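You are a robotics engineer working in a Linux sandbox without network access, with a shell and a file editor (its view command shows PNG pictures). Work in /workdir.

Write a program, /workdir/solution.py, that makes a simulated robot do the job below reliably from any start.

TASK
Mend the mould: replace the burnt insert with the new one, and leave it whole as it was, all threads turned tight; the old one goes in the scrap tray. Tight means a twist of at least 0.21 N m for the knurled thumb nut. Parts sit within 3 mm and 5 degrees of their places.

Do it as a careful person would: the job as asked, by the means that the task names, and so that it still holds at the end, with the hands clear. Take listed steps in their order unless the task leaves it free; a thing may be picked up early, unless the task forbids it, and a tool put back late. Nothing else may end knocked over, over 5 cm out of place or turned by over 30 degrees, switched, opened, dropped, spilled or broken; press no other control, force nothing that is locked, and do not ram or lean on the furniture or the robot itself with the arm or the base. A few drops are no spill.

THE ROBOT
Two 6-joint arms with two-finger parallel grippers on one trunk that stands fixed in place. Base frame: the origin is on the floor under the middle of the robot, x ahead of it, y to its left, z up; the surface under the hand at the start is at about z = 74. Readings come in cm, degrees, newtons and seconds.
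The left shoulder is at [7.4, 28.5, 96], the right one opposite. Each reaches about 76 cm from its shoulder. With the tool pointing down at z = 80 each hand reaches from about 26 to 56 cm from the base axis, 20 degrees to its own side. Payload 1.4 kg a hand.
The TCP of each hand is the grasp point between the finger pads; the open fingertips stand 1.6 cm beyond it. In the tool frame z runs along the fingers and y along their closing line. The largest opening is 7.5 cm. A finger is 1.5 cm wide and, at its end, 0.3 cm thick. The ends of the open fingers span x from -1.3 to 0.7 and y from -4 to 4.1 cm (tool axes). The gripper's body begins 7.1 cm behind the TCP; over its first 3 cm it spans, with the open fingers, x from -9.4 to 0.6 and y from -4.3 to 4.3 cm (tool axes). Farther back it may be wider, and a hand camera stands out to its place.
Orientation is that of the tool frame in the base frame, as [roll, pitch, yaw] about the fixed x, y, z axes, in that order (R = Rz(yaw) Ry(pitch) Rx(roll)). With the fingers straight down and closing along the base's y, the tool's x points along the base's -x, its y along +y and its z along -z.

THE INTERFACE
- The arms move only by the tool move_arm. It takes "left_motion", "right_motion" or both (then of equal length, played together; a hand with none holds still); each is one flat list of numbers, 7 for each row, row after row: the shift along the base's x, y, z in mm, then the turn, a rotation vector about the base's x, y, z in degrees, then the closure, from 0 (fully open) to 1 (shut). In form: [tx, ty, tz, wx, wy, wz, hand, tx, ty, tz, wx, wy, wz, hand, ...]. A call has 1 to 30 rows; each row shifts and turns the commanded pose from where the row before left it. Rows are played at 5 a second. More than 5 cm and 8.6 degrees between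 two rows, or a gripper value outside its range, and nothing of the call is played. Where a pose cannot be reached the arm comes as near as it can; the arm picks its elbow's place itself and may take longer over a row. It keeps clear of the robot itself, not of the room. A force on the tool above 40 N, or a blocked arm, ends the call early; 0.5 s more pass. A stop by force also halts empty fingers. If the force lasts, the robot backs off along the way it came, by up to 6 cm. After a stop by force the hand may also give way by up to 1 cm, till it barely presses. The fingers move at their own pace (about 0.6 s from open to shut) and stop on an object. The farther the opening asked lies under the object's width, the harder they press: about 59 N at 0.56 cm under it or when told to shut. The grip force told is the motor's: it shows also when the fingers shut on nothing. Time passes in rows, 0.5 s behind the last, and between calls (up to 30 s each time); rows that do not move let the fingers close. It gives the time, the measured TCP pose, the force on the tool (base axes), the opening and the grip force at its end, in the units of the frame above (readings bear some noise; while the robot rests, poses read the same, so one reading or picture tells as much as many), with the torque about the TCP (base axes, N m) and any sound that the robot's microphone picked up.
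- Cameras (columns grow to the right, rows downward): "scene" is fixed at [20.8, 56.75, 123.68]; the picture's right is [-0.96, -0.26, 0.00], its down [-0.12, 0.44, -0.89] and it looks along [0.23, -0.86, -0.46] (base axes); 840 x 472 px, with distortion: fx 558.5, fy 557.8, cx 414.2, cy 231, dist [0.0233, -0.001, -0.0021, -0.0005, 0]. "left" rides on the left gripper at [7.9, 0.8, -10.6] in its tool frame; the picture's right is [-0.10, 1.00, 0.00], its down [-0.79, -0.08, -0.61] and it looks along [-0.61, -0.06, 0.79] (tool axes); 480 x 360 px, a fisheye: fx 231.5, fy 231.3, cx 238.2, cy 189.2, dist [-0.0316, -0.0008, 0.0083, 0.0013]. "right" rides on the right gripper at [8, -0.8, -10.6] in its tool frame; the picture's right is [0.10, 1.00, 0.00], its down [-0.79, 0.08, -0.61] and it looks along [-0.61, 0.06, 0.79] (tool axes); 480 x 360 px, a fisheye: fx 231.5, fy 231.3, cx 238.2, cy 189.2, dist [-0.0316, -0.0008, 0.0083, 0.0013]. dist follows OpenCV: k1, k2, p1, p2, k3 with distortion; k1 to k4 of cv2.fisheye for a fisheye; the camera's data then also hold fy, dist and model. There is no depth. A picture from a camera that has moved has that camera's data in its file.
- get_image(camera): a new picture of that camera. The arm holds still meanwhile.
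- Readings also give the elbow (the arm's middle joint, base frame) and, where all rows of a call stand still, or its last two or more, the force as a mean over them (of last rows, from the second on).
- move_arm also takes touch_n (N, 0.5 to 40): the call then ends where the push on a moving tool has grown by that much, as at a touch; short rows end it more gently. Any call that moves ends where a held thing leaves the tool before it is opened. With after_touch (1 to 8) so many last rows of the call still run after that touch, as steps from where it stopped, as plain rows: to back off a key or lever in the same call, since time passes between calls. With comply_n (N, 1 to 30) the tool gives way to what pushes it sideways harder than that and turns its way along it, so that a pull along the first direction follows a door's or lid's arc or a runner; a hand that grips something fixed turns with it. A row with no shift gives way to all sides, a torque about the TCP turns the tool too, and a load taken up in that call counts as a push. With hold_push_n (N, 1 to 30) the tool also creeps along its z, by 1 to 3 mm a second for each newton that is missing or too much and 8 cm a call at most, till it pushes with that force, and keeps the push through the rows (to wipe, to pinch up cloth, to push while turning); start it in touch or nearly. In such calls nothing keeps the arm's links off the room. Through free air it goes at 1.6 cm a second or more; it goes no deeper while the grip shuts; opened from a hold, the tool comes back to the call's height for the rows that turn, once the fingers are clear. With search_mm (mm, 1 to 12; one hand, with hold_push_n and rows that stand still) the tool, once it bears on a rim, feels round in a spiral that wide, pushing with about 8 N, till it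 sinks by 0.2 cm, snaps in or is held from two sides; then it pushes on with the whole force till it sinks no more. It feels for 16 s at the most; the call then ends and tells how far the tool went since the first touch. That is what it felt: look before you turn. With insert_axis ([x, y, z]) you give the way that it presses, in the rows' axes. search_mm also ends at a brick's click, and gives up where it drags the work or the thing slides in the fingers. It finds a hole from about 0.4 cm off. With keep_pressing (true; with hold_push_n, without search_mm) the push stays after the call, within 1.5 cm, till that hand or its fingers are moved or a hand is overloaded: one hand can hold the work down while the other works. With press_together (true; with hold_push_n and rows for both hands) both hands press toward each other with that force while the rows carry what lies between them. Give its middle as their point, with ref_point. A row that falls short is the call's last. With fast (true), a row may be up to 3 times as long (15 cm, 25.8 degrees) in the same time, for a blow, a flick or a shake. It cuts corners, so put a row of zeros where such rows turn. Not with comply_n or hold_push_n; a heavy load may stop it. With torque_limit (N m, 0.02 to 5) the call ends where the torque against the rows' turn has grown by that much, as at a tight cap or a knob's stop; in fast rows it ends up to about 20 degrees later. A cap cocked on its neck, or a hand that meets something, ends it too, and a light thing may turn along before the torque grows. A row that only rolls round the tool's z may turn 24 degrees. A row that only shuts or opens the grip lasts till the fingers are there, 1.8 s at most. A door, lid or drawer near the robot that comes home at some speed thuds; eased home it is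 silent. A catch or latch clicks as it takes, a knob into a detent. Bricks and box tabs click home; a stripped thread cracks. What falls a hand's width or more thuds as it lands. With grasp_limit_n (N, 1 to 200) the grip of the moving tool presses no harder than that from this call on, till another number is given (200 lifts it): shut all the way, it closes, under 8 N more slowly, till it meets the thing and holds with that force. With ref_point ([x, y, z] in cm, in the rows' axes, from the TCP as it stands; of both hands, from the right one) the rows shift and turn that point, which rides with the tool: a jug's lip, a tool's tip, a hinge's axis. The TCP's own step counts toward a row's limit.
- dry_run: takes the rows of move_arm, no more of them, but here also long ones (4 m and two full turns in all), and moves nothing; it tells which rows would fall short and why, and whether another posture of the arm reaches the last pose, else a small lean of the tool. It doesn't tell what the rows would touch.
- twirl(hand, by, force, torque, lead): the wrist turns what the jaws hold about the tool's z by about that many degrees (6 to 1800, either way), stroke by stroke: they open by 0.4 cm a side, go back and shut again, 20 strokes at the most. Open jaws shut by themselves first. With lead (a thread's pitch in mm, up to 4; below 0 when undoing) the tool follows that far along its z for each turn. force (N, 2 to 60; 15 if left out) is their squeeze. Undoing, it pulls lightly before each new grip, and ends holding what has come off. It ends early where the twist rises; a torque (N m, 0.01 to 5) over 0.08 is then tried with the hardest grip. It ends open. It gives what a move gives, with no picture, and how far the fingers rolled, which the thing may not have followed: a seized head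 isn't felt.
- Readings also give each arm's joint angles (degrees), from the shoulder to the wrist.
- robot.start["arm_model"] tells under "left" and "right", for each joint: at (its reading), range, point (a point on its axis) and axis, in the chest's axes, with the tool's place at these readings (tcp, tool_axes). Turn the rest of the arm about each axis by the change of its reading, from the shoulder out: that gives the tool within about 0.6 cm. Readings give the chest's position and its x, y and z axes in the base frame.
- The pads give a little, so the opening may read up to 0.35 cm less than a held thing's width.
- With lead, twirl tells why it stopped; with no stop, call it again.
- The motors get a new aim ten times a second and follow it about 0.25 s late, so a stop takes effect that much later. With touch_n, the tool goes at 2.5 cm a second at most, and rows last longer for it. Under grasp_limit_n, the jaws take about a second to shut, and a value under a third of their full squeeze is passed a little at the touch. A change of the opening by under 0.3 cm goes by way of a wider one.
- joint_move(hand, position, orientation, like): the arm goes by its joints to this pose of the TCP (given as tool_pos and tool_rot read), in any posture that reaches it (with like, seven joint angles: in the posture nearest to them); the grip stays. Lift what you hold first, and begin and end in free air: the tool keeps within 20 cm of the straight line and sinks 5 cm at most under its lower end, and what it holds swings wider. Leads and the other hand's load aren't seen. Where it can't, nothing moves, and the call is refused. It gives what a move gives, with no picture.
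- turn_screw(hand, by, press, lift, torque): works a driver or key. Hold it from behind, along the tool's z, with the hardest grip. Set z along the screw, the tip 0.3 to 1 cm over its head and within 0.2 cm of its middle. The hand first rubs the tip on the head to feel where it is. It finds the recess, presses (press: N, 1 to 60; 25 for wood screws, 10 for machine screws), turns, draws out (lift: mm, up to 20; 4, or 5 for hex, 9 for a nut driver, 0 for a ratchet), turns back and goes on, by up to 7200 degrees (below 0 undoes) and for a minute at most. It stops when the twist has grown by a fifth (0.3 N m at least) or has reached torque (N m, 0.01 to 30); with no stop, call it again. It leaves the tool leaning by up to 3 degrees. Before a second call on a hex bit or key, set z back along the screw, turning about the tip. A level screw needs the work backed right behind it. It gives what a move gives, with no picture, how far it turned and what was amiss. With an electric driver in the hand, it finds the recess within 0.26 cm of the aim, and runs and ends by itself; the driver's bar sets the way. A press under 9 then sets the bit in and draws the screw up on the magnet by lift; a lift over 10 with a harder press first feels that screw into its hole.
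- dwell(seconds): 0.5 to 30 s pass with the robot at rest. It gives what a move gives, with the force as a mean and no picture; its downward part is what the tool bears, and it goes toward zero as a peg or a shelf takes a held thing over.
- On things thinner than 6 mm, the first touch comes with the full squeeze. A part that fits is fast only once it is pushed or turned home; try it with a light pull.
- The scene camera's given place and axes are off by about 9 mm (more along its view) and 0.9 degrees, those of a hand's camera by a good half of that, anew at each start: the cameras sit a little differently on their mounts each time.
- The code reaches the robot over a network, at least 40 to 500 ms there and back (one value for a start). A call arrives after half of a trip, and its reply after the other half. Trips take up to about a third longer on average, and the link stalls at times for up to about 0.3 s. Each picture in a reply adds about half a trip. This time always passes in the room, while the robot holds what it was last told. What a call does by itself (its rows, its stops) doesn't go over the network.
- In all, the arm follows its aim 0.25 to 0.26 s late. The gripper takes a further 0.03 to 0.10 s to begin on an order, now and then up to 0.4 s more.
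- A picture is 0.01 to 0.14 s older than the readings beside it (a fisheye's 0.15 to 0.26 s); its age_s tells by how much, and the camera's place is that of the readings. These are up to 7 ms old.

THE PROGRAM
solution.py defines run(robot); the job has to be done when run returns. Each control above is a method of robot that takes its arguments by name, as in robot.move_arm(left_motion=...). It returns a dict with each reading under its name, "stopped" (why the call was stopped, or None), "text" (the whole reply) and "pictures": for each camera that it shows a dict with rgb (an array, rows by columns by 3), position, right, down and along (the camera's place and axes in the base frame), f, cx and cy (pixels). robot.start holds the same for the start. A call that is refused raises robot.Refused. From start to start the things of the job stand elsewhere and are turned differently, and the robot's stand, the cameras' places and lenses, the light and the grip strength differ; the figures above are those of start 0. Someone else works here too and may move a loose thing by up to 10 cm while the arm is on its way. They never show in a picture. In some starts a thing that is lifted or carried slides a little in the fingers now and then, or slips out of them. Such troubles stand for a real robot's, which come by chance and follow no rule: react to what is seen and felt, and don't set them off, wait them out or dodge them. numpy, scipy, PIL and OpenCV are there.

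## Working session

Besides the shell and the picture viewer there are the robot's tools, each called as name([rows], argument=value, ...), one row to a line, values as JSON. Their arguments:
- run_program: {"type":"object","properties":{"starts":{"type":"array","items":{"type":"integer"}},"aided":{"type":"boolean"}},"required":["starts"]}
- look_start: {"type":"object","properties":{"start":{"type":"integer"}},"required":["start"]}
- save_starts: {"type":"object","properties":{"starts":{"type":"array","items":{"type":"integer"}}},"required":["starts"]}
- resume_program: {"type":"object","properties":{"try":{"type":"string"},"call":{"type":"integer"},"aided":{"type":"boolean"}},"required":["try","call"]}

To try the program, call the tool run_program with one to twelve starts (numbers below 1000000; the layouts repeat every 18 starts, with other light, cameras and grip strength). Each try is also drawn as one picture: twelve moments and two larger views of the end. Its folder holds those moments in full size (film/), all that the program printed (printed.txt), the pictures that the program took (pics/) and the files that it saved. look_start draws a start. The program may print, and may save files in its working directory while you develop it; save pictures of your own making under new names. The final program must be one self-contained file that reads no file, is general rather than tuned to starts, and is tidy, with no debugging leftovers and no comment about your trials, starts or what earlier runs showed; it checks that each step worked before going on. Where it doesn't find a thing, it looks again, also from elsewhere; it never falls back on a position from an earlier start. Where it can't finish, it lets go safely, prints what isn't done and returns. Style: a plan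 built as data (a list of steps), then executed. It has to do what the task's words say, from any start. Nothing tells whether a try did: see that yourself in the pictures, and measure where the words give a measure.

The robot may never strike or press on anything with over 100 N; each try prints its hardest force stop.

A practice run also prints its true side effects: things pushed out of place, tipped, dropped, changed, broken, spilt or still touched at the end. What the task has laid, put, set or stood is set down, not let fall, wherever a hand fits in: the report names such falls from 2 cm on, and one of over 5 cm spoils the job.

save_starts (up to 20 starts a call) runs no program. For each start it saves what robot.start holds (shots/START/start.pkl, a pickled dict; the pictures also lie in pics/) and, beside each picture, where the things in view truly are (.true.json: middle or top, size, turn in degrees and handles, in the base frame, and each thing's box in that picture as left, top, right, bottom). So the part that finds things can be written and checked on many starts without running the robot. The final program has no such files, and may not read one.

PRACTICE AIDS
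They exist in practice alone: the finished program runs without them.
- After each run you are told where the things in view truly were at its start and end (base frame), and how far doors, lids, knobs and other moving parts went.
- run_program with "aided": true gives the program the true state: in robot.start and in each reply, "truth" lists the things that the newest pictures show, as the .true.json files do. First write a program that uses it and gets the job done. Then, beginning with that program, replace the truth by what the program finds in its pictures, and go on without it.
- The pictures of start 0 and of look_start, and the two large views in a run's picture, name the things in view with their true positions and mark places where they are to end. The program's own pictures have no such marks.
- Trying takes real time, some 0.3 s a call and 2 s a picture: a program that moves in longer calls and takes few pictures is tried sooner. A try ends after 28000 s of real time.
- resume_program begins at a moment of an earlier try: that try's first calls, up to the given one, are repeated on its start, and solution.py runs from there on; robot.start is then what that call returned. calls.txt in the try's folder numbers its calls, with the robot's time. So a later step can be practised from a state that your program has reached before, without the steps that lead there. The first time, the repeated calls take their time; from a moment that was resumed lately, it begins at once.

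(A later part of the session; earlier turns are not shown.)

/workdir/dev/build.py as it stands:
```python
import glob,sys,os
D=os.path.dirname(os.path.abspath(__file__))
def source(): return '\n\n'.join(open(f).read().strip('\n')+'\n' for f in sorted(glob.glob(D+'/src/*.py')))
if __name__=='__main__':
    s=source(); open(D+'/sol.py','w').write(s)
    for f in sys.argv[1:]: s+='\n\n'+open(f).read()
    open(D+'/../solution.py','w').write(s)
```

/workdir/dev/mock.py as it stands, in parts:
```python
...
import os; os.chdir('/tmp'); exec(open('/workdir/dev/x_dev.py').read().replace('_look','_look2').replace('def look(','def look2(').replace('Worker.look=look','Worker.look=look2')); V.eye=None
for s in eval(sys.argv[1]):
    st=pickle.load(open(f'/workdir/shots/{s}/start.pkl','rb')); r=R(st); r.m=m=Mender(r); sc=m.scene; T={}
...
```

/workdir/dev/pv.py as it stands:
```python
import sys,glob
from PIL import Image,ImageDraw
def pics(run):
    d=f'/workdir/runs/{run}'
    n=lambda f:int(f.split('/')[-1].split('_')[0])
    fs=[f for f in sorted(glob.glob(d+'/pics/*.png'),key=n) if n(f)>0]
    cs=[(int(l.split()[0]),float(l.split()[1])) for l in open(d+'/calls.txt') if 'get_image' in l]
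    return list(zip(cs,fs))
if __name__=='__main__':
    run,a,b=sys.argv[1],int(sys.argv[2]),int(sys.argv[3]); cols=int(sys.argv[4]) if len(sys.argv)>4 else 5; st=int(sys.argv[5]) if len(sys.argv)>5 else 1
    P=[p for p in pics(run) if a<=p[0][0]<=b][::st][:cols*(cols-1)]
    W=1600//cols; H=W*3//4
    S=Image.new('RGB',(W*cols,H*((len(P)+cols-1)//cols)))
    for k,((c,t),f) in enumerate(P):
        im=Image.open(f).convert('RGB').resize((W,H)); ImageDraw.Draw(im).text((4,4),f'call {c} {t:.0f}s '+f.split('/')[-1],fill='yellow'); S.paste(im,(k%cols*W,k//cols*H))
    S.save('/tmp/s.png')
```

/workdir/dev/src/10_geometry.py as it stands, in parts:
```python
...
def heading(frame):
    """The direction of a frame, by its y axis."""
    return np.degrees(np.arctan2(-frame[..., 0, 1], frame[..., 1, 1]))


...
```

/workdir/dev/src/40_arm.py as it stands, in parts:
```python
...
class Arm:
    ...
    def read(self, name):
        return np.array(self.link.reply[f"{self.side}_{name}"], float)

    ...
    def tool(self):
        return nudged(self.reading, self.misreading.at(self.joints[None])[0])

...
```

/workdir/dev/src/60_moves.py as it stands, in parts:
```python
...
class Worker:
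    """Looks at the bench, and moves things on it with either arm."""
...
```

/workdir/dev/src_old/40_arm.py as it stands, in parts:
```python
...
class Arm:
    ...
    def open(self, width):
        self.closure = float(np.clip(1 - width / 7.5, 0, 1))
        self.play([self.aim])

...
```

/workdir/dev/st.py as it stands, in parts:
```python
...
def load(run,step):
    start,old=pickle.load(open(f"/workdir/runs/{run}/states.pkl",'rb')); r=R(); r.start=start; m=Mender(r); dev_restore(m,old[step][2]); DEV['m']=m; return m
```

```bash
cd /workdir/dev; python3 - <<'E'
s=open('mock.py').read()
s=s.replace("for s in eval(sys.argv[1]):","""_sw=Worker.straight_way
def sw(arm,goal):
    st=arm.strain; got=[]
    arm.strain=lambda g:(got.append(st(g)),got[-1])[1]
    p=_sw(arm,goal); del arm.strain; a,b=[np.isinf(g).sum() for g in got]
    if a: print('   way',a,b,'of',len(got[0]),arm.load and arm.load.name,arm.tool[:3,3],f"{heading(arm.tool):.0f}",goal[:3,3],f"{heading(goal):.0f}")
    return p
if len(sys.argv)>2: Worker.straight_way=staticmethod(sw)
for s in eval(sys.argv[1]):""",1)
open('mock.py','w').write(s)
E
python3 build.py x_dev.py; (timeout 560 python3 mock.py "[0,1,2,3,4,6,7,8]" w > /tmp/a0 2>&1 & timeout 560 python3 mock.py "[9,10,11,12,13,15,16,17]" w > /tmp/a1 2>&1; wait); cat /tmp/a0 /tmp/a1 | grep -v "is turned" | cut -c1-130 | head -70
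```

```text
0 True:145 True:290 True:314 True:344 True:414 True:449 True:634 True:814 True:818 282 24s
   way 1 0 of 12 None [32.14  7.47 79.65] 45 [27. 36. 98.] -0
1 True:146 True:304 True:333 True:363 True:429 True:464 True:679 True:865 True:869 314 21s
2 True:145 True:292 True:321 True:356 True:424 True:459 True:670 True:856 True:860 299 17s
3 True:146 True:311 True:339 True:400 True:440 True:480 True:663 True:844 True:848 312 24s
4 True:146 True:292 True:322 True:357 True:424 True:460 True:671 True:857 True:860 299 17s
6 True:145 True:291 True:320 True:357 True:401 True:438 True:648 True:834 True:837 290 5s
   way 2 2 of 9 None [ 24.81  10.85 102.56] -0 [27. 36. 98.] -0
7 True:146 True:291 True:321 True:356 True:403 True:440 True:650 True:835 True:839 291 6s
   way 4 4 of 11 None [27. 36. 98.] -0 [33.   10.84 81.09] -30
8 True:146 True:303 True:332 True:392 True:461 True:496 True:710 True:896 True:900 326 30s
   way 5 5 of 9 None [ 27. -36.  98.] -0 [ 29.11 -36.01  81.21] -59
9 True:146 True:287 True:312 True:371 True:448 True:483 True:655 True:836 True:840 290 43s
   unreachable aim [ 31.54 -23.74 102.97] [[11.67  6.99 86.2  85.5  89.68 11.76]]
   way 1 1 of 15 None [ 31.54 -23.74 102.97] -0 [ 52.55 -30.09  85.3 ] 100
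10 True:146 True:312 True:340 True:371 True:439 True:479 True:664 True:844 True:848 310 17s
   way 4 4 of 8 None [ 27. -36.  98.] 0 [ 28.11 -23.99  81.21] 49
   way 7 4 of 19 new insert [ 28.05 -24.    80.82] 49 [ 32.   -26.02  81.5 ] -90
11 True:146 True:304 True:333 True:395 True:468 True:503 True:717 True:902 True:906 326 32s
12 True:144 True:302 True:332 True:362 True:400 True:435 True:650 True:836 True:840 304 9s
13 True:145 True:291 True:322 True:357 True:401 True:439 True:649 True:835 True:839 290 8s
15 True:145 True:300 True:329 True:390 True:439 True:474 True:686 True:872 True:876 312 24s
16 True:145 True:304 True:334 True:365 True:433 True:469 True:684 True:870 True:874 315 12s
   unreachable aim [ 30.79 -24.6  102.67] [[10.27  5.6  88.32 85.5  89.57 10.25]]
   way 1 1 of 15 None [ 30.79 -24.6  102.67] -0 [ 52.55 -30.09  85.3 ] 100
17 True:145 True:311 True:339 True:400 True:442 True:482 True:665 True:846 True:850 312 23s
```

```bash
cd /workdir/dev; python3 build.py; cd ..; awk 'length>120{print FILENAME": "FNR": "length}' solution.py; grep -n -i "trial\|debug\|open(\|pickle\|truth\|start [0-9]" solution.py | head; python3 - <<'E'
import ast,re,collections
src=open('/workdir/solution.py').read(); t=ast.parse(src)
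names=collections.Counter(re.findall(r'[A-Za-z_][A-Za-z_0-9]*',src))
defs=[n.name for n in ast.walk(t) if isinstance(n,(ast.FunctionDef,ast.ClassDef))]+[n.id for n in ast.walk(t) if isinstance(n,ast.Name) and isinstance(n.ctx,ast.Store)]
print('used once:',sorted({d for d in defs if names[d]==1}))
E
head -24 solution.py; md5sum solution.py; wc -l solution.py; cp solution.py dev/solution_037.py; rm -rf /tmp/src_037; cp -r dev/src /tmp/src_037
```

```text
used once: []
"""Mend the strap mould: change its burnt insert for the spare and close it up again.

The cameras on the hands find the parts by their colours and outlines. The mould, which is fixed,
serves as the reference that corrects the arms' readings. Units are cm, degrees and N m.
"""
import itertools
from collections import namedtuple

import cv2
import numpy as np
from scipy.spatial.transform import Rotation

# ---------------------------------------------------------------- geometry
# A pose is a 4 x 4 matrix, a step is a shift and a rotation vector. Most helpers take stacks.

RAD = np.pi / 180


def rot(vector):
    vector = np.asarray(vector, float)
    return Rotation.from_rotvec(vector.reshape(-1, 3), degrees=True).as_matrix().reshape(vector.shape + (3,))


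def rotvec(matrix):
e8bf943c0358a0f7efe82f236fe32673  solution.py
2127 solution.py
```

run_program(starts=[1036,1037,1038,1039,1040,1041,1042,1043,1044,1045,1046,1047])

```text
start 1036: the program ran to its end; ended at 1196 s after 461 calls; force stops 0; side effects: none; picture: runs/037_start1036/film.png
truly, at the start (base frame, cm): insert middle [49.4, -9.5, 78.0], turned -90.0 degrees; insert middle [53.1, -48.5, 76.0], turned 101.0 degrees; insert middle [49.4, -24.5, 78.0], turned -90.0 degrees; insert middle [55.6, -9.5, 78.0], turned 90.0 degrees; insert middle [55.6, -17.0, 78.0], turned 90.0 degrees; insert middle [55.6, -24.5, 78.0], turned 90.0 degrees; clamp bar middle [52.5, -17.0, 80.3], turned -90.0 degrees; knurled thumb nut middle [52.5, -4.2, 80.1], turned -90.0 degrees; knurled thumb nut middle [52.5, -29.8, 80.1], turned -90.0 degrees; burnt insert middle [49.4, -17.0, 78.0], turned -90.0 degrees; mould scrap top [46.6, 8.2, 74.4], turned -106.0 degrees; jaw pad middle [30.5, 8.0, 75.7], turned -87.0 degrees; scrap tray middle [46.6, 8.2, 75.5], turned -106.0 degrees
truly, at the end (base frame, cm): insert middle [49.4, -9.5, 78.0], turned -90.0 degrees; insert middle [49.4, -17.0, 78.0], turned -90.0 degrees; insert middle [49.4, -24.5, 78.0], turned -90.0 degrees; insert middle [55.6, -9.5, 78.0], turned 90.0 degrees; insert middle [55.6, -17.0, 78.0], turned 90.0 degrees; insert middle [55.6, -24.5, 78.0], turned 90.0 degrees; clamp bar middle [52.4, -17.1, 80.3], turned -90.0 degrees; knurled thumb nut middle [52.5, -4.2, 80.1], turned 55.0 degrees; knurled thumb nut middle [52.5, -29.8, 80.1], turned -20.0 degrees; burnt insert middle [44.1, 6.8, 76.4], turned -17.0 degrees; mould scrap top [46.5, 8.0, 74.4], turned -106.0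 degrees; jaw pad middle [30.5, 8.0, 75.7], turned -87.0 degrees; lock pin middle [39.0, 63.1, 75.6], turned -90.0 degrees; scrap tray middle [46.5, 8.0, 75.5], turned -106.0 degrees; jaw pad middle [49.5, 63.5, 75.7], turned -90.0 degrees
The left nut is turned with 0.57 N m.
The right nut is turned with 0.51 N m.
The mould is mended.

start 1037: the program ran to its end; ended at 1163 s after 475 calls; force stops 0; side effects: none; picture: runs/037_start1037/film.png
truly, at the start (base frame, cm): insert middle [44.4, -4.5, 78.0], turned -90.0 degrees; insert middle [28.1, -24.0, 76.0], turned 139.0 degrees; insert middle [44.4, -19.5, 78.0], turned -90.0 degrees; insert middle [50.6, -4.5, 78.0], turned 90.0 degrees; insert middle [50.6, -12.0, 78.0], turned 90.0 degrees; insert middle [50.6, -19.5, 78.0], turned 90.0 degrees; clamp bar middle [47.5, -12.0, 80.3], turned -90.0 degrees; knurled thumb nut middle [47.5, 0.8, 80.1], turned -90.0 degrees; knurled thumb nut middle [47.5, -24.8, 80.1], turned -90.0 degrees; burnt insert middle [44.4, -12.0, 78.0], turned -90.0 degrees; mould scrap top [51.4, 12.0, 74.4], turned 117.0 degrees; jaw pad middle [25.5, 13.0, 75.7], turned -87.0 degrees; scrap tray middle [51.4, 12.0, 75.5], turned 117.0 degrees
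truly, at the end (base frame, cm): insert middle [44.4, -4.5, 78.0], turned -90.0 degrees; insert middle [44.4, -12.1, 78.0], turned -90.0 degrees; insert middle [44.4, -19.5, 78.0], turned -90.0 degrees; insert middle [50.6, -4.5, 78.0], turned 90.0 degrees; insert middle [50.6, -12.0, 78.0], turned 90.0 degrees; insert middle [50.6, -19.5, 78.0], turned 90.0 degrees; clamp bar middle [47.5, -11.9, 80.3], turned -90.0 degrees; knurled thumb nut middle [47.5, 0.8, 80.1], turned 103.0 degrees; knurled thumb nut middle [47.5, -24.8, 80.1], turned -22.0 degrees; burnt insert middle [51.1, 10.9, 76.4], turned -51.0 degrees; mould scrap top [51.4, 12.0, 74.4], turned 117.0 degrees; jaw pad middle [25.5, 13.0, 75.7], turned -87.0 degrees; scrap tray middle [51.4, 12.0, 75.5], turned 117.0 degrees; black-tipped post strap middle [45.3, -65.5, 75.9], turned 0.0 degrees; jaw pad middle [44.5, 68.5, 75.7], turned -90.0 degrees
Trying to put the burnt insert in the scrap tray: the burnt insert slipped out of the fingers.
Trying to put the clamp bar back: the clamp bar slipped out of the fingers.
The left nut is turned with 0.46 N m.
The right nut is turned with 0.54 N m.
The mould is mended.

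start 1038: the program ran to its end; ended at 908 s after 418 calls; force stops 0; side effects: none; picture: runs/037_start1038/film.png
truly, at the start (base frame, cm): insert middle [44.4, -4.5, 78.0], turned -90.0 degrees; insert middle [43.0, -32.7, 76.0], turned -2.0 degrees; insert middle [44.4, -19.5, 78.0], turned -90.0 degrees; insert middle [50.6, -4.5, 78.0], turned 90.0 degrees; insert middle [50.6, -12.0, 78.0], turned 90.0 degrees; insert middle [50.6, -19.5, 78.0], turned 90.0 degrees; clamp bar middle [47.5, -12.0, 80.3], turned -90.0 degrees; knurled thumb nut middle [47.5, 0.8, 80.1], turned -90.0 degrees; knurled thumb nut middle [47.5, -24.8, 80.1], turned -90.0 degrees; burnt insert middle [44.4, -12.0, 78.0], turned -90.0 degrees; mould scrap top [42.4, 12.2, 74.4], turned -80.0 degrees; jaw pad middle [25.5, 13.0, 75.7], turned -87.0 degrees; scrap tray middle [42.4, 12.2, 75.5], turned -80.0 degrees
truly, at the end (base frame, cm): insert middle [44.4, -4.5, 78.0], turned -90.0 degrees; insert middle [44.4, -12.0, 78.0], turned -90.0 degrees; insert middle [44.4, -19.5, 78.0], turned -90.0 degrees; insert middle [50.6, -4.5, 78.0], turned 90.0 degrees; insert middle [50.6, -12.0, 78.0], turned 90.0 degrees; insert middle [50.6, -19.5, 78.0], turned 90.0 degrees; clamp bar middle [47.5, -12.1, 80.3], turned -90.0 degrees; knurled thumb nut middle [47.5, 0.8, 80.1], turned -100.0 degrees; knurled thumb nut middle [47.5, -24.8, 80.1], turned -20.0 degrees; burnt insert middle [42.7, 12.6, 76.4], turned -40.0 degrees; mould scrap top [42.4, 12.2, 74.4], turned -80.0 degrees; jaw pad middle [25.5, 13.0, 75.7], turned -87.0 degrees; scrap tray middle [42.4, 12.2, 75.5], turned -80.0 degrees; black-tipped post strap middle [45.3, -65.5, 75.9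], turned 0.0 degrees; jaw pad middle [44.5, 68.5, 75.7], turned -90.0 degrees; pasted negative plate middle [45.3, -73.5, 81.6], turned 0.0 degrees
The left nut is turned with 0.55 N m.
The right nut is turned with 0.53 N m.
The mould is mended.

start 1039: the program ran to its end; ended at 944 s after 411 calls; force stops 0; side effects: none; picture: runs/037_start1039/film.png
truly, at the start (base frame, cm): insert middle [44.4, 5.5, 78.0], turned -90.0 degrees; insert middle [33.0, -1.9, 76.0], turned 51.0 degrees; insert middle [44.4, -9.5, 78.0], turned -90.0 degrees; insert middle [50.6, 5.5, 78.0], turned 90.0 degrees; insert middle [50.6, -2.0, 78.0], turned 90.0 degrees; insert middle [50.6, -9.5, 78.0], turned 90.0 degrees; clamp bar middle [47.5, -2.0, 80.3], turned -90.0 degrees; knurled thumb nut middle [47.5, 10.8, 80.1], turned -90.0 degrees; knurled thumb nut middle [47.5, -14.8, 80.1], turned -90.0 degrees; burnt insert middle [44.4, -2.0, 78.0], turned -90.0 degrees; mould scrap top [40.1, 27.0, 74.4], turned -111.0 degrees; jaw pad middle [25.5, 23.0, 75.7], turned -87.0 degrees; scrap tray middle [40.1, 27.0, 75.5], turned -111.0 degrees
truly, at the end (base frame, cm): insert middle [44.4, 5.5, 78.0], turned -90.0 degrees; insert middle [44.4, -2.0, 78.0], turned -90.0 degrees; insert middle [44.4, -9.5, 78.0], turned -90.0 degrees; insert middle [50.6, 5.5, 78.0], turned 90.0 degrees; insert middle [50.6, -2.0, 78.0], turned 90.0 degrees; insert middle [50.6, -9.5, 78.0], turned 90.0 degrees; clamp bar middle [47.4, -2.1, 80.3], turned -90.0 degrees; knurled thumb nut middle [47.5, 10.8, 80.1], turned -31.0 degrees; knurled thumb nut middle [47.5, -14.8, 80.1], turned 10.0 degrees; burnt insert middle [40.2, 27.3, 76.4], turned -43.0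 degrees; mould scrap top [40.1, 27.0, 74.4], turned -111.0 degrees; jaw pad middle [25.5, 23.0, 75.7], turned -87.0 degrees; scrap tray middle [40.1, 27.0, 75.5], turned -111.0 degrees; black-tipped post strap middle [45.3, -55.5, 75.9], turned 0.0 degrees; pasted negative plate middle [45.3, -63.5, 81.6], turned 0.0 degrees; pasted negative plate middle [45.3, -67.1, 81.6], turned 0.0 degrees
The left nut is turned with 0.50 N m.
The right nut is turned with 0.50 N m.
The mould is mended.

start 1040: the program ran to its end; ended at 1012 s after 432 calls; force stops 0; side effects: none; picture: runs/037_start1040/film.png
truly, at the start (base frame, cm): insert middle [44.4, 0.5, 78.0], turned -90.0 degrees; insert middle [39.6, -25.5, 76.0], turned -127.0 degrees; insert middle [44.4, -14.5, 78.0], turned -90.0 degrees; insert middle [50.6, 0.5, 78.0], turned 90.0 degrees; insert middle [50.6, -7.0, 78.0], turned 90.0 degrees; insert middle [50.6, -14.5, 78.0], turned 90.0 degrees; clamp bar middle [47.5, -7.0, 80.3], turned -90.0 degrees; knurled thumb nut middle [47.5, 5.8, 80.1], turned -90.0 degrees; knurled thumb nut middle [47.5, -19.8, 80.1], turned -90.0 degrees; burnt insert middle [44.4, -7.0, 78.0], turned -90.0 degrees; mould scrap top [47.4, 22.1, 74.4], turned -104.0 degrees; jaw pad middle [25.5, 18.0, 75.7], turned -87.0 degrees; scrap tray middle [47.4, 22.1, 75.5], turned -104.0 degrees
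truly, at the end (base frame, cm): insert middle [44.4, 0.5, 78.0], turned -90.0 degrees; insert middle [44.4, -7.1, 78.0], turned -90.0 degrees; insert middle [44.4, -14.5, 78.0], turned -90.0 degrees; insert middle [50.6, 0.5, 78.0], turned 90.0 degrees; insert middle [50.6, -7.0, 78.0], turned 90.0 degrees; insert middle [50.6, -14.5, 78.0], turned 90.0 degrees; clamp bar middle [47.5, -7.1, 80.3], turned -90.0 degrees; knurled thumb nut middle [47.5, 5.8, 80.1], turned -39.0 degrees; knurled thumb nut middle [47.5, -19.8, 80.1], turned -20.0 degrees; burnt insert middle [47.4, 22.3, 76.4], turned -27.0 degrees; mould scrap top [47.4, 22.1, 74.4], turned -104.0 degrees; jaw pad middle [25.5, 18.0, 75.7], turned -87.0 degrees; scrap tray middle [47.4, 22.1, 75.5], turned -104.0 degrees; black-tipped post strap middle [45.3, -60.5, 75.9], turned 0.0 degrees; pasted negative plate middle [45.3, -68.5, 81.6], turned 0.0 degrees; pasted negative plate middle [45.3, -72.1, 81.6], turned 0.0 degrees
The left nut is turned with 0.59 N m.
The right nut is turned with 0.72 N m.
The mould is mended.

start 1041: the program ran to its end; ended at 1035 s after 439 calls; force stops 0; side effects: none; picture: runs/037_start1041/film.png
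truly, at the start (base frame, cm): insert middle [44.4, -4.5, 78.0], turned -90.0 degrees; insert middle [61.0, -17.7, 76.0], turned -48.0 degrees; insert middle [44.4, -19.5, 78.0], turned -90.0 degrees; insert middle [50.6, -4.5, 78.0], turned 90.0 degrees; insert middle [50.6, -12.0, 78.0], turned 90.0 degrees; insert middle [50.6, -19.5, 78.0], turned 90.0 degrees; clamp bar middle [47.5, -12.0, 80.3], turned -90.0 degrees; knurled thumb nut middle [47.5, 0.8, 80.1], turned -90.0 degrees; knurled thumb nut middle [47.5, -24.8, 80.1], turned -90.0 degrees; burnt insert middle [44.4, -12.0, 78.0], turned -90.0 degrees; mould scrap top [49.4, 16.8, 74.4], turned -65.0 degrees; jaw pad middle [25.5, 13.0, 75.7], turned -87.0 degrees; scrap tray middle [49.4, 16.8, 75.5], turned -65.0 degrees
truly, at the end (base frame, cm): insert middle [44.4, -4.5, 78.0], turned -90.0 degrees; insert middle [44.3, -12.0, 78.0], turned -90.0 degrees; insert middle [44.4, -19.5, 78.0], turned -90.0 degrees; insert middle [50.6, -4.5, 78.0], turned 90.0 degrees; insert middle [50.6, -12.0, 78.0], turned 90.0 degrees; insert middle [50.6, -19.5, 78.0], turned 90.0 degrees; clamp bar middle [47.5, -12.0, 80.3], turned -90.0 degrees; knurled thumb nut middle [47.5, 0.8, 80.1], turned -43.0 degrees; knurled thumb nut middle [47.5, -24.8, 80.1], turned -20.0 degrees; burnt insert middle [49.7, 17.0, 76.4], turned -24.0 degrees; mould scrap top [49.4, 16.8, 74.4], turned -65.0 degrees; jaw pad middle [25.5, 13.0, 75.7], turned -87.0 degrees; scrap tray middle [49.4, 16.8, 75.5], turned -65.0 degrees; black-tipped post strap middle [45.3, -65.5, 75.9], turned 0.0 degrees; pasted negative plate middle [45.3, -73.5, 81.6], turned 0.0 degrees
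The left nut is turned with 0.58 N m.
The right nut is turned with 0.51 N m.
The mould is mended.

start 1042: the program ran to its end; ended at 1130 s after 496 calls; force stops 0; side effects: none; picture: runs/037_start1042/film.png
truly, at the start (base frame, cm): insert middle [44.4, -4.5, 78.0], turned -90.0 degrees; insert middle [37.6, -18.4, 76.0], turned 87.0 degrees; insert middle [44.4, -19.5, 78.0], turned -90.0 degrees; insert middle [50.6, -4.5, 78.0], turned 90.0 degrees; insert middle [50.6, -12.0, 78.0], turned 90.0 degrees; insert middle [50.6, -19.5, 78.0], turned 90.0 degrees; clamp bar middle [47.5, -12.0, 80.3], turned -90.0 degrees; knurled thumb nut middle [47.5, 0.8, 80.1], turned -90.0 degrees; knurled thumb nut middle [47.5, -24.8, 80.1], turned -90.0 degrees; burnt insert middle [44.4, -12.0, 78.0], turned -90.0 degrees; mould scrap top [40.4, 12.4, 74.4], turned -86.0 degrees; jaw pad middle [25.5, 13.0, 75.7], turned -86.0 degrees; scrap tray middle [40.4, 12.4, 75.5], turned -86.0 degrees
truly, at the end (base frame, cm): insert middle [44.4, -4.5, 78.0], turned -90.0 degrees; insert middle [44.4, -12.0, 78.0], turned -90.0 degrees; insert middle [44.4, -19.5, 78.0], turned -90.0 degrees; insert middle [50.6, -4.5, 78.0], turned 90.0 degrees; insert middle [50.6, -12.0, 78.0], turned 90.0 degrees; insert middle [50.6, -19.5, 78.0], turned 90.0 degrees; clamp bar middle [47.5, -11.9, 80.3], turned -90.0 degrees; knurled thumb nut middle [47.5, 0.8, 80.1], turned -24.0 degrees; knurled thumb nut middle [47.5, -24.8, 80.1], turned 1.0 degrees; burnt insert middle [40.6, 12.8, 76.4], turned -40.0 degrees; mould scrap top [40.4, 12.4, 74.4], turned -86.0 degrees; jaw pad middle [25.5, 13.0, 75.7], turned -86.0 degrees; scrap tray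 middle [40.4, 12.4, 75.5], turned -86.0 degrees; black-tipped post strap middle [45.3, -65.5, 75.9], turned 0.0 degrees; lock pin middle [34.0, 68.1, 75.6], turned -90.0 degrees; pasted negative plate middle [45.3, -73.5, 81.6], turned 0.0 degrees
The left nut is turned with 0.58 N m.
The right nut is turned with 0.51 N m.
The mould is mended.

start 1043: the program ran to its end; ended at 1116 s after 493 calls; force stops 0; side effects: none; picture: runs/037_start1043/film.png
truly, at the start (base frame, cm): insert middle [49.4, -9.5, 78.0], turned -90.0 degrees; insert middle [39.7, -41.9, 76.0], turned 12.0 degrees; insert middle [49.4, -24.5, 78.0], turned -90.0 degrees; insert middle [55.6, -9.5, 78.0], turned 90.0 degrees; insert middle [55.6, -17.0, 78.0], turned 90.0 degrees; insert middle [55.6, -24.5, 78.0], turned 90.0 degrees; clamp bar middle [52.5, -17.0, 80.3], turned -90.0 degrees; knurled thumb nut middle [52.5, -4.2, 80.1], turned -90.0 degrees; knurled thumb nut middle [52.5, -29.8, 80.1], turned -90.0 degrees; burnt insert middle [49.4, -17.0, 78.0], turned -90.0 degrees; mould scrap top [54.7, 13.5, 74.4], turned -102.0 degrees; jaw pad middle [30.5, 8.0, 75.7], turned -87.0 degrees; scrap tray middle [54.7, 13.5, 75.5], turned -102.0 degrees
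truly, at the end (base frame, cm): insert middle [49.4, -9.5, 78.0], turned -90.0 degrees; insert middle [49.4, -17.1, 78.0], turned -90.0 degrees; insert middle [49.4, -24.5, 78.0], turned -90.0 degrees; insert middle [55.6, -9.5, 78.0], turned 90.0 degrees; insert middle [55.6, -17.0, 78.0], turned 90.0 degrees; insert middle [55.6, -24.5, 78.0], turned 90.0 degrees; clamp bar middle [52.6, -16.9, 80.3], turned -90.0 degrees; knurled thumb nut middle [52.5, -4.2, 80.1], turned 18.0 degrees; knurled thumb nut middle [52.5, -29.8, 80.1], turned -20.0 degrees; burnt insert middle [54.3, 13.5, 76.4], turned -98.0 degrees; mould scrap top [54.7, 13.5, 74.4], turned -102.0 degrees; lock pin middle [39.0, 63.1, 75.6], turned -90.0 degrees; jaw pad middle [30.5, 8.0, 75.7], turned -87.0 degrees; jaw pad middle [49.5, 63.5, 75.7], turned -90.0 degrees; scrap tray middle [54.7, 13.5, 75.5], turned -102.0 degrees; gripper jaw middle [59.0, 63.5, 78.6], turned -90.0 degrees
Trying to fit the new insert: the new insert slipped out of the fingers.
The left nut is turned with 0.58 N m.
The right nut is turned with 0.48 N m.
The mould is mended.

start 1044: the program ran to its end; ended at 979 s after 431 calls; force stops 0; side effects: none; picture: runs/037_start1044/film.png
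truly, at the start (base frame, cm): insert middle [44.4, -9.5, 78.0], turned -90.0 degrees; insert middle [39.8, -40.1, 76.0], turned 35.0 degrees; insert middle [44.4, -24.5, 78.0], turned -90.0 degrees; insert middle [50.6, -9.5, 78.0], turned 90.0 degrees; insert middle [50.6, -17.0, 78.0], turned 90.0 degrees; insert middle [50.6, -24.5, 78.0], turned 90.0 degrees; clamp bar middle [47.5, -17.0, 80.3], turned -90.0 degrees; knurled thumb nut middle [47.5, -4.2, 80.1], turned -90.0 degrees; knurled thumb nut middle [47.5, -29.8, 80.1], turned -90.0 degrees; burnt insert middle [44.4, -17.0, 78.0], turned -90.0 degrees; mould scrap top [39.9, 7.4, 74.4], turned -72.0 degrees; lock pin middle [34.0, 63.1, 75.6], turned -90.0 degrees; jaw pad middle [44.5, 63.5, 75.7], turned -90.0 degrees; jaw pad middle [25.5, 8.0, 75.7], turned -87.0 degrees; gripper jaw middle [54.0, 63.5, 78.6], turned -90.0 degrees; scrap tray middle [39.9, 7.4, 75.5], turned -72.0 degrees
truly, at the end (base frame, cm): insert middle [44.4, -9.5, 78.0], turned -90.0 degrees; insert middle [44.4, -17.1, 78.0], turned -90.0 degrees; insert middle [44.4, -24.5, 78.0], turned -90.0 degrees; insert middle [50.6, -9.5, 78.0], turned 90.0 degrees; insert middle [50.6, -17.0, 78.0], turned 90.0 degrees; insert middle [50.6, -24.5, 78.0], turned 90.0 degrees; clamp bar middle [47.6, -17.0, 80.3], turned -90.0 degrees; knurled thumb nut middle [47.5, -4.2, 80.1], turned -16.0 degrees; knurled thumb nut middle [47.5, -29.8, 80.1], turned -18.0 degrees; burnt insert middle [40.2, 7.5, 76.4], turned -39.0 degrees; mould scrap top [39.9, 7.4, 74.4], turned -72.0 degrees; lock pin middle [34.0, 63.1, 75.6], turned -90.0 degrees; jaw pad middle [25.5, 8.0, 75.7], turned -87.0 degrees; scrap tray middle [39.9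, 7.4, 75.5], turned -72.0 degrees; jaw pad middle [44.5, 63.5, 75.7], turned -90.0 degrees; gripper jaw middle [54.0, 63.5, 78.6], turned -90.0 degrees
The left nut is turned with 0.55 N m.
Trying to screw the right nut tight: the right arm stopped in row 14 (right hand): the held thing left the tool; the commanded pose is now the measured one.
The right nut is turned with 0.53 N m.
The mould is mended.

start 1045: the program ran to its end; ended at 1122 s after 424 calls; force stops 0; side effects: none; picture: runs/037_start1045/film.png
truly, at the start (base frame, cm): insert middle [44.4, -4.5, 78.0], turned -90.0 degrees; insert middle [38.0, -33.5, 76.0], turned 32.0 degrees; insert middle [44.4, -19.5, 78.0], turned -90.0 degrees; insert middle [50.6, -4.5, 78.0], turned 90.0 degrees; insert middle [50.6, -12.0, 78.0], turned 90.0 degrees; insert middle [50.6, -19.5, 78.0], turned 90.0 degrees; clamp bar middle [47.5, -12.0, 80.3], turned -90.0 degrees; knurled thumb nut middle [47.5, 0.8, 80.1], turned -90.0 degrees; knurled thumb nut middle [47.5, -24.8, 80.1], turned -90.0 degrees; burnt insert middle [44.4, -12.0, 78.0], turned -90.0 degrees; mould scrap top [43.5, 13.3, 74.4], turned 20.0 degrees; jaw pad middle [25.5, 13.0, 75.7], turned -87.0 degrees; scrap tray middle [43.5, 13.3, 75.5], turned 20.0 degrees
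truly, at the end (base frame, cm): insert middle [44.4, -4.5, 78.0], turned -90.0 degrees; insert middle [44.4, -12.1, 78.0], turned -90.0 degrees; insert middle [44.4, -19.5, 78.0], turned -90.0 degrees; insert middle [50.6, -4.5, 78.0], turned 90.0 degrees; insert middle [50.6, -12.0, 78.0], turned 90.0 degrees; insert middle [50.6, -19.5, 78.0], turned 90.0 degrees; clamp bar middle [47.4, -12.1, 80.3], turned -90.0 degrees; knurled thumb nut middle [47.5, 0.8, 80.1], turned -36.0 degrees; knurled thumb nut middle [47.5, -24.8, 80.1], turned -7.0 degrees; burnt insert middle [43.3, 12.6, 76.4], turned -34.0 degrees; mould scrap top [43.5, 13.3, 74.4], turned 20.0 degrees; jaw pad middle [25.5, 13.0, 75.7], turned -87.0 degrees; scrap tray middle [43.5, 13.3, 75.5], turned 20.0 degrees; lock pin middle [34.0, 68.1, 75.6], turned -90.0 degrees; black-tipped post strap middle [45.3, -65.5, 75.9], turned 0.0 degrees; jaw pad middle [44.5, 68.5, 75.7], turned -90.0 degrees
The left nut is turned with 0.49 N m.
The right nut is turned with 0.50 N m.
The mould is mended.

start 1046: the program ran to its end; ended at 1064 s after 435 calls; force stops 0; side effects: none; picture: runs/037_start1046/film.png
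truly, at the start (base frame, cm): insert middle [44.4, 0.5, 78.0], turned -90.0 degrees; insert middle [33.9, -30.6, 76.0], turned 74.0 degrees; insert middle [44.4, -14.5, 78.0], turned -90.0 degrees; insert middle [50.6, 0.5, 78.0], turned 90.0 degrees; insert middle [50.6, -7.0, 78.0], turned 90.0 degrees; insert middle [50.6, -14.5, 78.0], turned 90.0 degrees; clamp bar middle [47.5, -7.0, 80.3], turned -90.0 degrees; knurled thumb nut middle [47.5, 5.8, 80.1], turned -90.0 degrees; knurled thumb nut middle [47.5, -19.8, 80.1], turned -90.0 degrees; burnt insert middle [44.4, -7.0, 78.0], turned -90.0 degrees; mould scrap top [44.4, 20.6, 74.4], turned -54.0 degrees; jaw pad middle [25.5, 18.0, 75.7], turned -87.0 degrees; scrap tray middle [44.4, 20.6, 75.5], turned -54.0 degrees; leaflet middle [72.1, -16.8, 87.3], turned -108.0 degrees; black-tipped post strap middle [45.3, -60.5, 75.9], turned 0.0 degrees
truly, at the end (base frame, cm): insert middle [44.4, 0.5, 78.0], turned -90.0 degrees; insert middle [44.4, -7.0, 78.0], turned -90.0 degrees; insert middle [44.4, -14.5, 78.0], turned -90.0 degrees; insert middle [50.6, 0.5, 78.0], turned 90.0 degrees; insert middle [50.6, -7.0, 78.0], turned 90.0 degrees; insert middle [50.6, -14.5, 78.0], turned 90.0 degrees; clamp bar middle [47.4, -7.1, 80.3], turned -90.0 degrees; knurled thumb nut middle [47.5, 5.8, 80.1], turned -24.0 degrees; knurled thumb nut middle [47.5, -19.8, 80.1], turned 2.0 degrees; burnt insert middle [44.6, 20.5, 76.4], turned -121.0 degrees; mould scrap top [44.4, 20.6, 74.4], turned -54.0 degrees; jaw pad middle [25.5, 18.0, 75.7], turned -87.0 degrees; scrap tray middle [44.4, 20.6, 75.5], turned -54.0 degrees; black-tipped post strap middle [45.3, -60.5, 75.9], turned 0.0 degrees;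 pasted negative plate middle [45.3, -68.5, 81.6], turned 0.0 degrees; pasted negative plate middle [45.3, -72.1, 81.6], turned 0.0 degrees
The left nut is turned with 0.49 N m.
The right nut is turned with 0.57 N m.
The mould is mended.

start 1047: the program ran to its end; ended at 1069 s after 458 calls; force stops 0; side effects: none; picture: runs/037_start1047/film.png
truly, at the start (base frame, cm): insert middle [49.4, -9.5, 78.0], turned -90.0 degrees; insert middle [45.7, -37.7, 76.0], turned -46.0 degrees; insert middle [49.4, -24.5, 78.0], turned -90.0 degrees; insert middle [55.6, -9.5, 78.0], turned 90.0 degrees; insert middle [55.6, -17.0, 78.0], turned 90.0 degrees; insert middle [55.6, -24.5, 78.0], turned 90.0 degrees; clamp bar middle [52.5, -17.0, 80.3], turned -90.0 degrees; knurled thumb nut middle [52.5, -4.2, 80.1], turned -90.0 degrees; knurled thumb nut middle [52.5, -29.8, 80.1], turned -90.0 degrees; burnt insert middle [49.4, -17.0, 78.0], turned -90.0 degrees; mould scrap top [60.6, 10.9, 74.4], turned -86.0 degrees; jaw pad middle [30.5, 8.0, 75.7], turned -87.0 degrees; scrap tray middle [60.6, 10.9, 75.5], turned -86.0 degrees
truly, at the end (base frame, cm): insert middle [49.4, -9.5, 78.0], turned -90.0 degrees; insert middle [49.4, -17.0, 78.0], turned -90.0 degrees; insert middle [49.4, -24.5, 78.0], turned -90.0 degrees; insert middle [55.6, -9.5, 78.0], turned 90.0 degrees; insert middle [55.6, -17.0, 78.0], turned 90.0 degrees; insert middle [55.6, -24.5, 78.0], turned 90.0 degrees; clamp bar middle [52.5, -17.0, 80.3], turned -90.0 degrees; knurled thumb nut middle [52.5, -4.2, 80.1], turned 46.0 degrees; knurled thumb nut middle [52.5, -29.8, 80.1], turned -23.0 degrees; burnt insert middle [60.8, 11.0, 76.4], turned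 -83.0 degrees; mould scrap top [60.6, 10.9, 74.4], turned -86.0 degrees; jaw pad middle [30.5, 8.0, 75.7], turned -87.0 degrees; lock pin middle [39.0, 63.1, 75.6], turned -90.0 degrees; jaw pad middle [49.5, 63.5, 75.7], turned -90.0 degrees
The left nut is turned with 0.53 N m.
The right nut is turned with 0.54 N m.
The mould is mended.
```

```bash
cd /workdir; md5sum solution.py dev/solution_037.py; ls runs/037_start1037 | head; for s in 1036 1037 1038 1039 1040 1041 1042 1043 1044 1045 1046 1047; do echo "$s: $(grep -c . runs/037_start$s/calls.txt) calls; $(grep -ci 'stopped' runs/037_start$s/calls.txt) stops; $(grep -c Trying runs/037_start$s/printed.txt) troubles"; done
```

```text
e8bf943c0358a0f7efe82f236fe32673  solution.py
e8bf943c0358a0f7efe82f236fe32673  dev/solution_037.py
calls.txt
film
film.png
pics
printed.txt
solution.py
1036: 461 calls; 0 stops; 0 troubles
1037: 475 calls; 0 stops; 2 troubles
1038: 418 calls; 0 stops; 0 troubles
1039: 411 calls; 0 stops; 0 troubles
1040: 432 calls; 0 stops; 0 troubles
1041: 439 calls; 0 stops; 0 troubles
1042: 496 calls; 0 stops; 0 troubles
1043: 493 calls; 0 stops; 1 troubles
1044: 431 calls; 0 stops; 1 troubles
1045: 424 calls; 0 stops; 0 troubles
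1046: 435 calls; 0 stops; 0 troubles
1047: 458 calls; 0 stops; 0 troubles
```

View /workdir/runs/037_start1037/film.png

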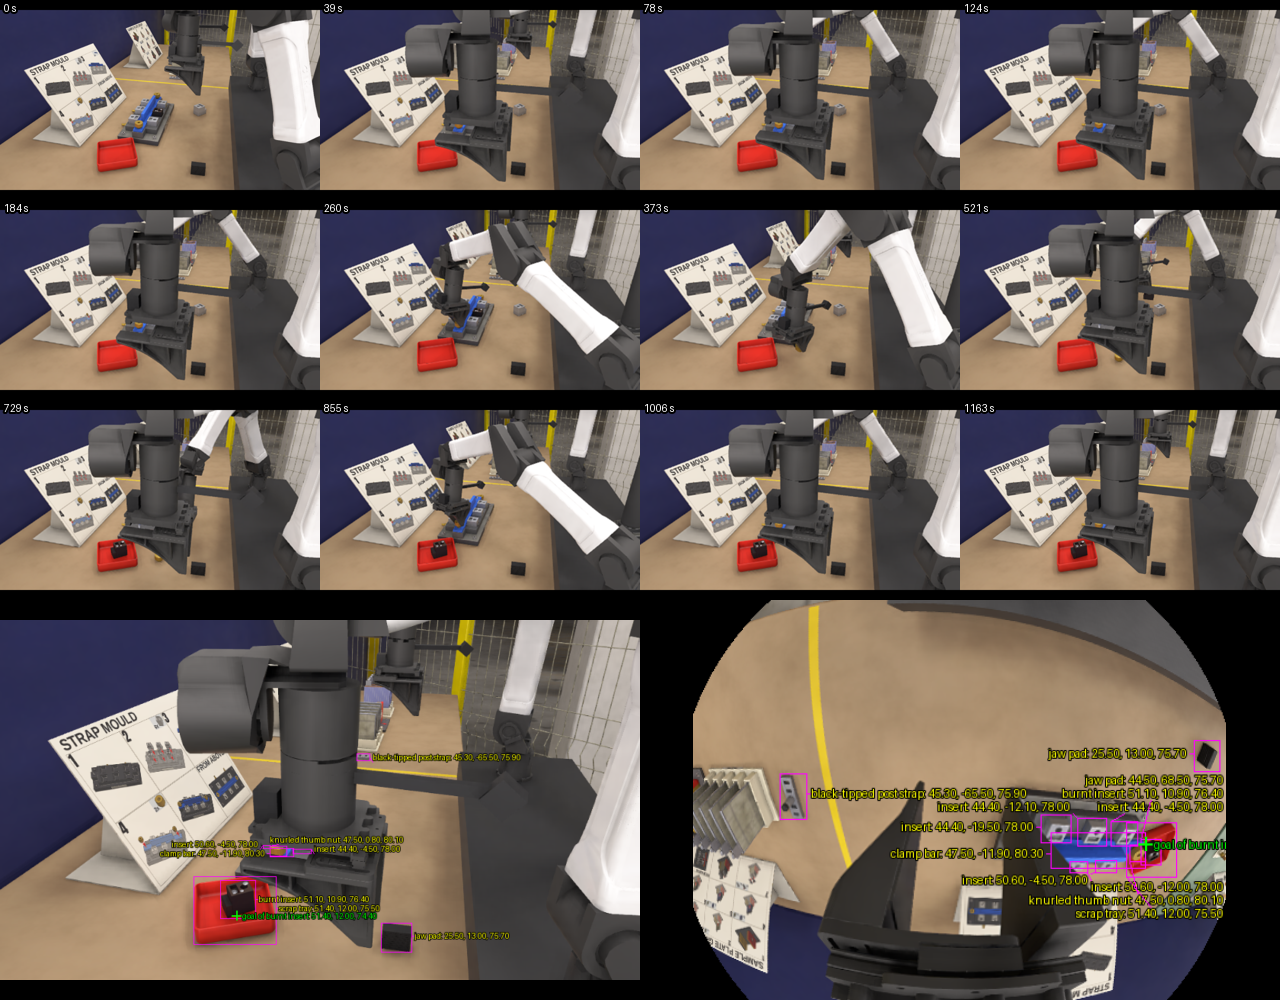

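```bash
cd /workdir/dev; python3 pv.py 037_start1036 186 232 5 | head; cp /tmp/s.png /tmp/s1036.png; head -3 ../runs/037_start1044/calls.txt | cut -c1-150; grep -n "dwell" ../runs/037_start1044/calls.txt ../runs/037_start1043/calls.txt ../runs/037_start1037/calls.txt ../runs/037_start1036/calls.txt | cut -c1-120
```

```text
1 1.5 s move_arm
2 2.9 s move_arm
3 4.3 s move_arm
../runs/037_start1044/calls.txt:400:400 917.8 s dwell
../runs/037_start1043/calls.txt:244:244 551.1 s dwell
../runs/037_start1037/calls.txt:187:187 460.7 s dwell
../runs/037_start1037/calls.txt:281:281 687.9 s dwell
```

View /tmp/s1036.png

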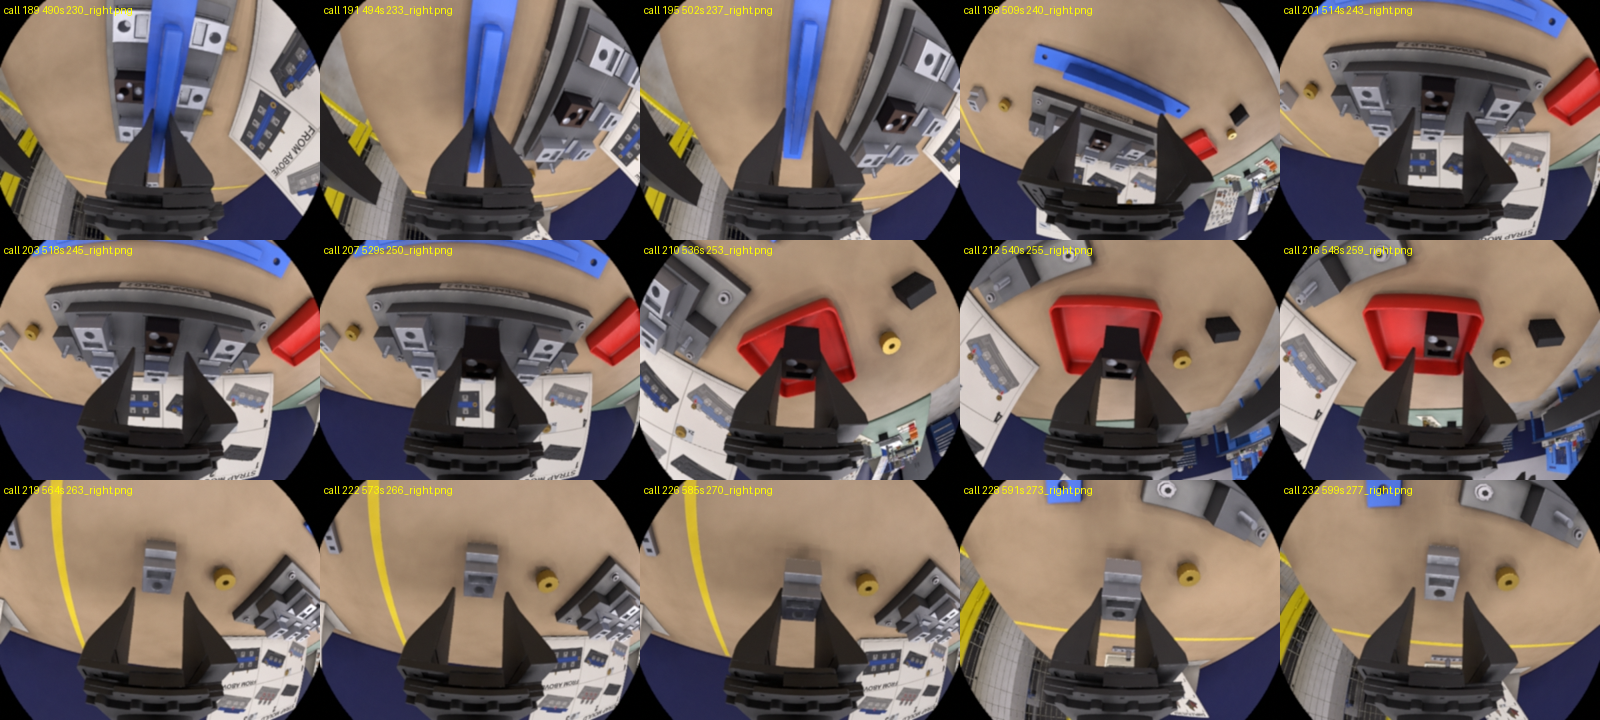

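```bash
cd /workdir && md5sum solution.py dev/solution_037.py && python3 -m py_compile solution.py && wc -l solution.py && grep -nE "open\(|pickle|truth|\.json|imread|imwrite|np\.load|np\.save" solution.py | head
```

```text
e8bf943c0358a0f7efe82f236fe32673  solution.py
e8bf943c0358a0f7efe82f236fe32673  dev/solution_037.py
2127 solution.py
```

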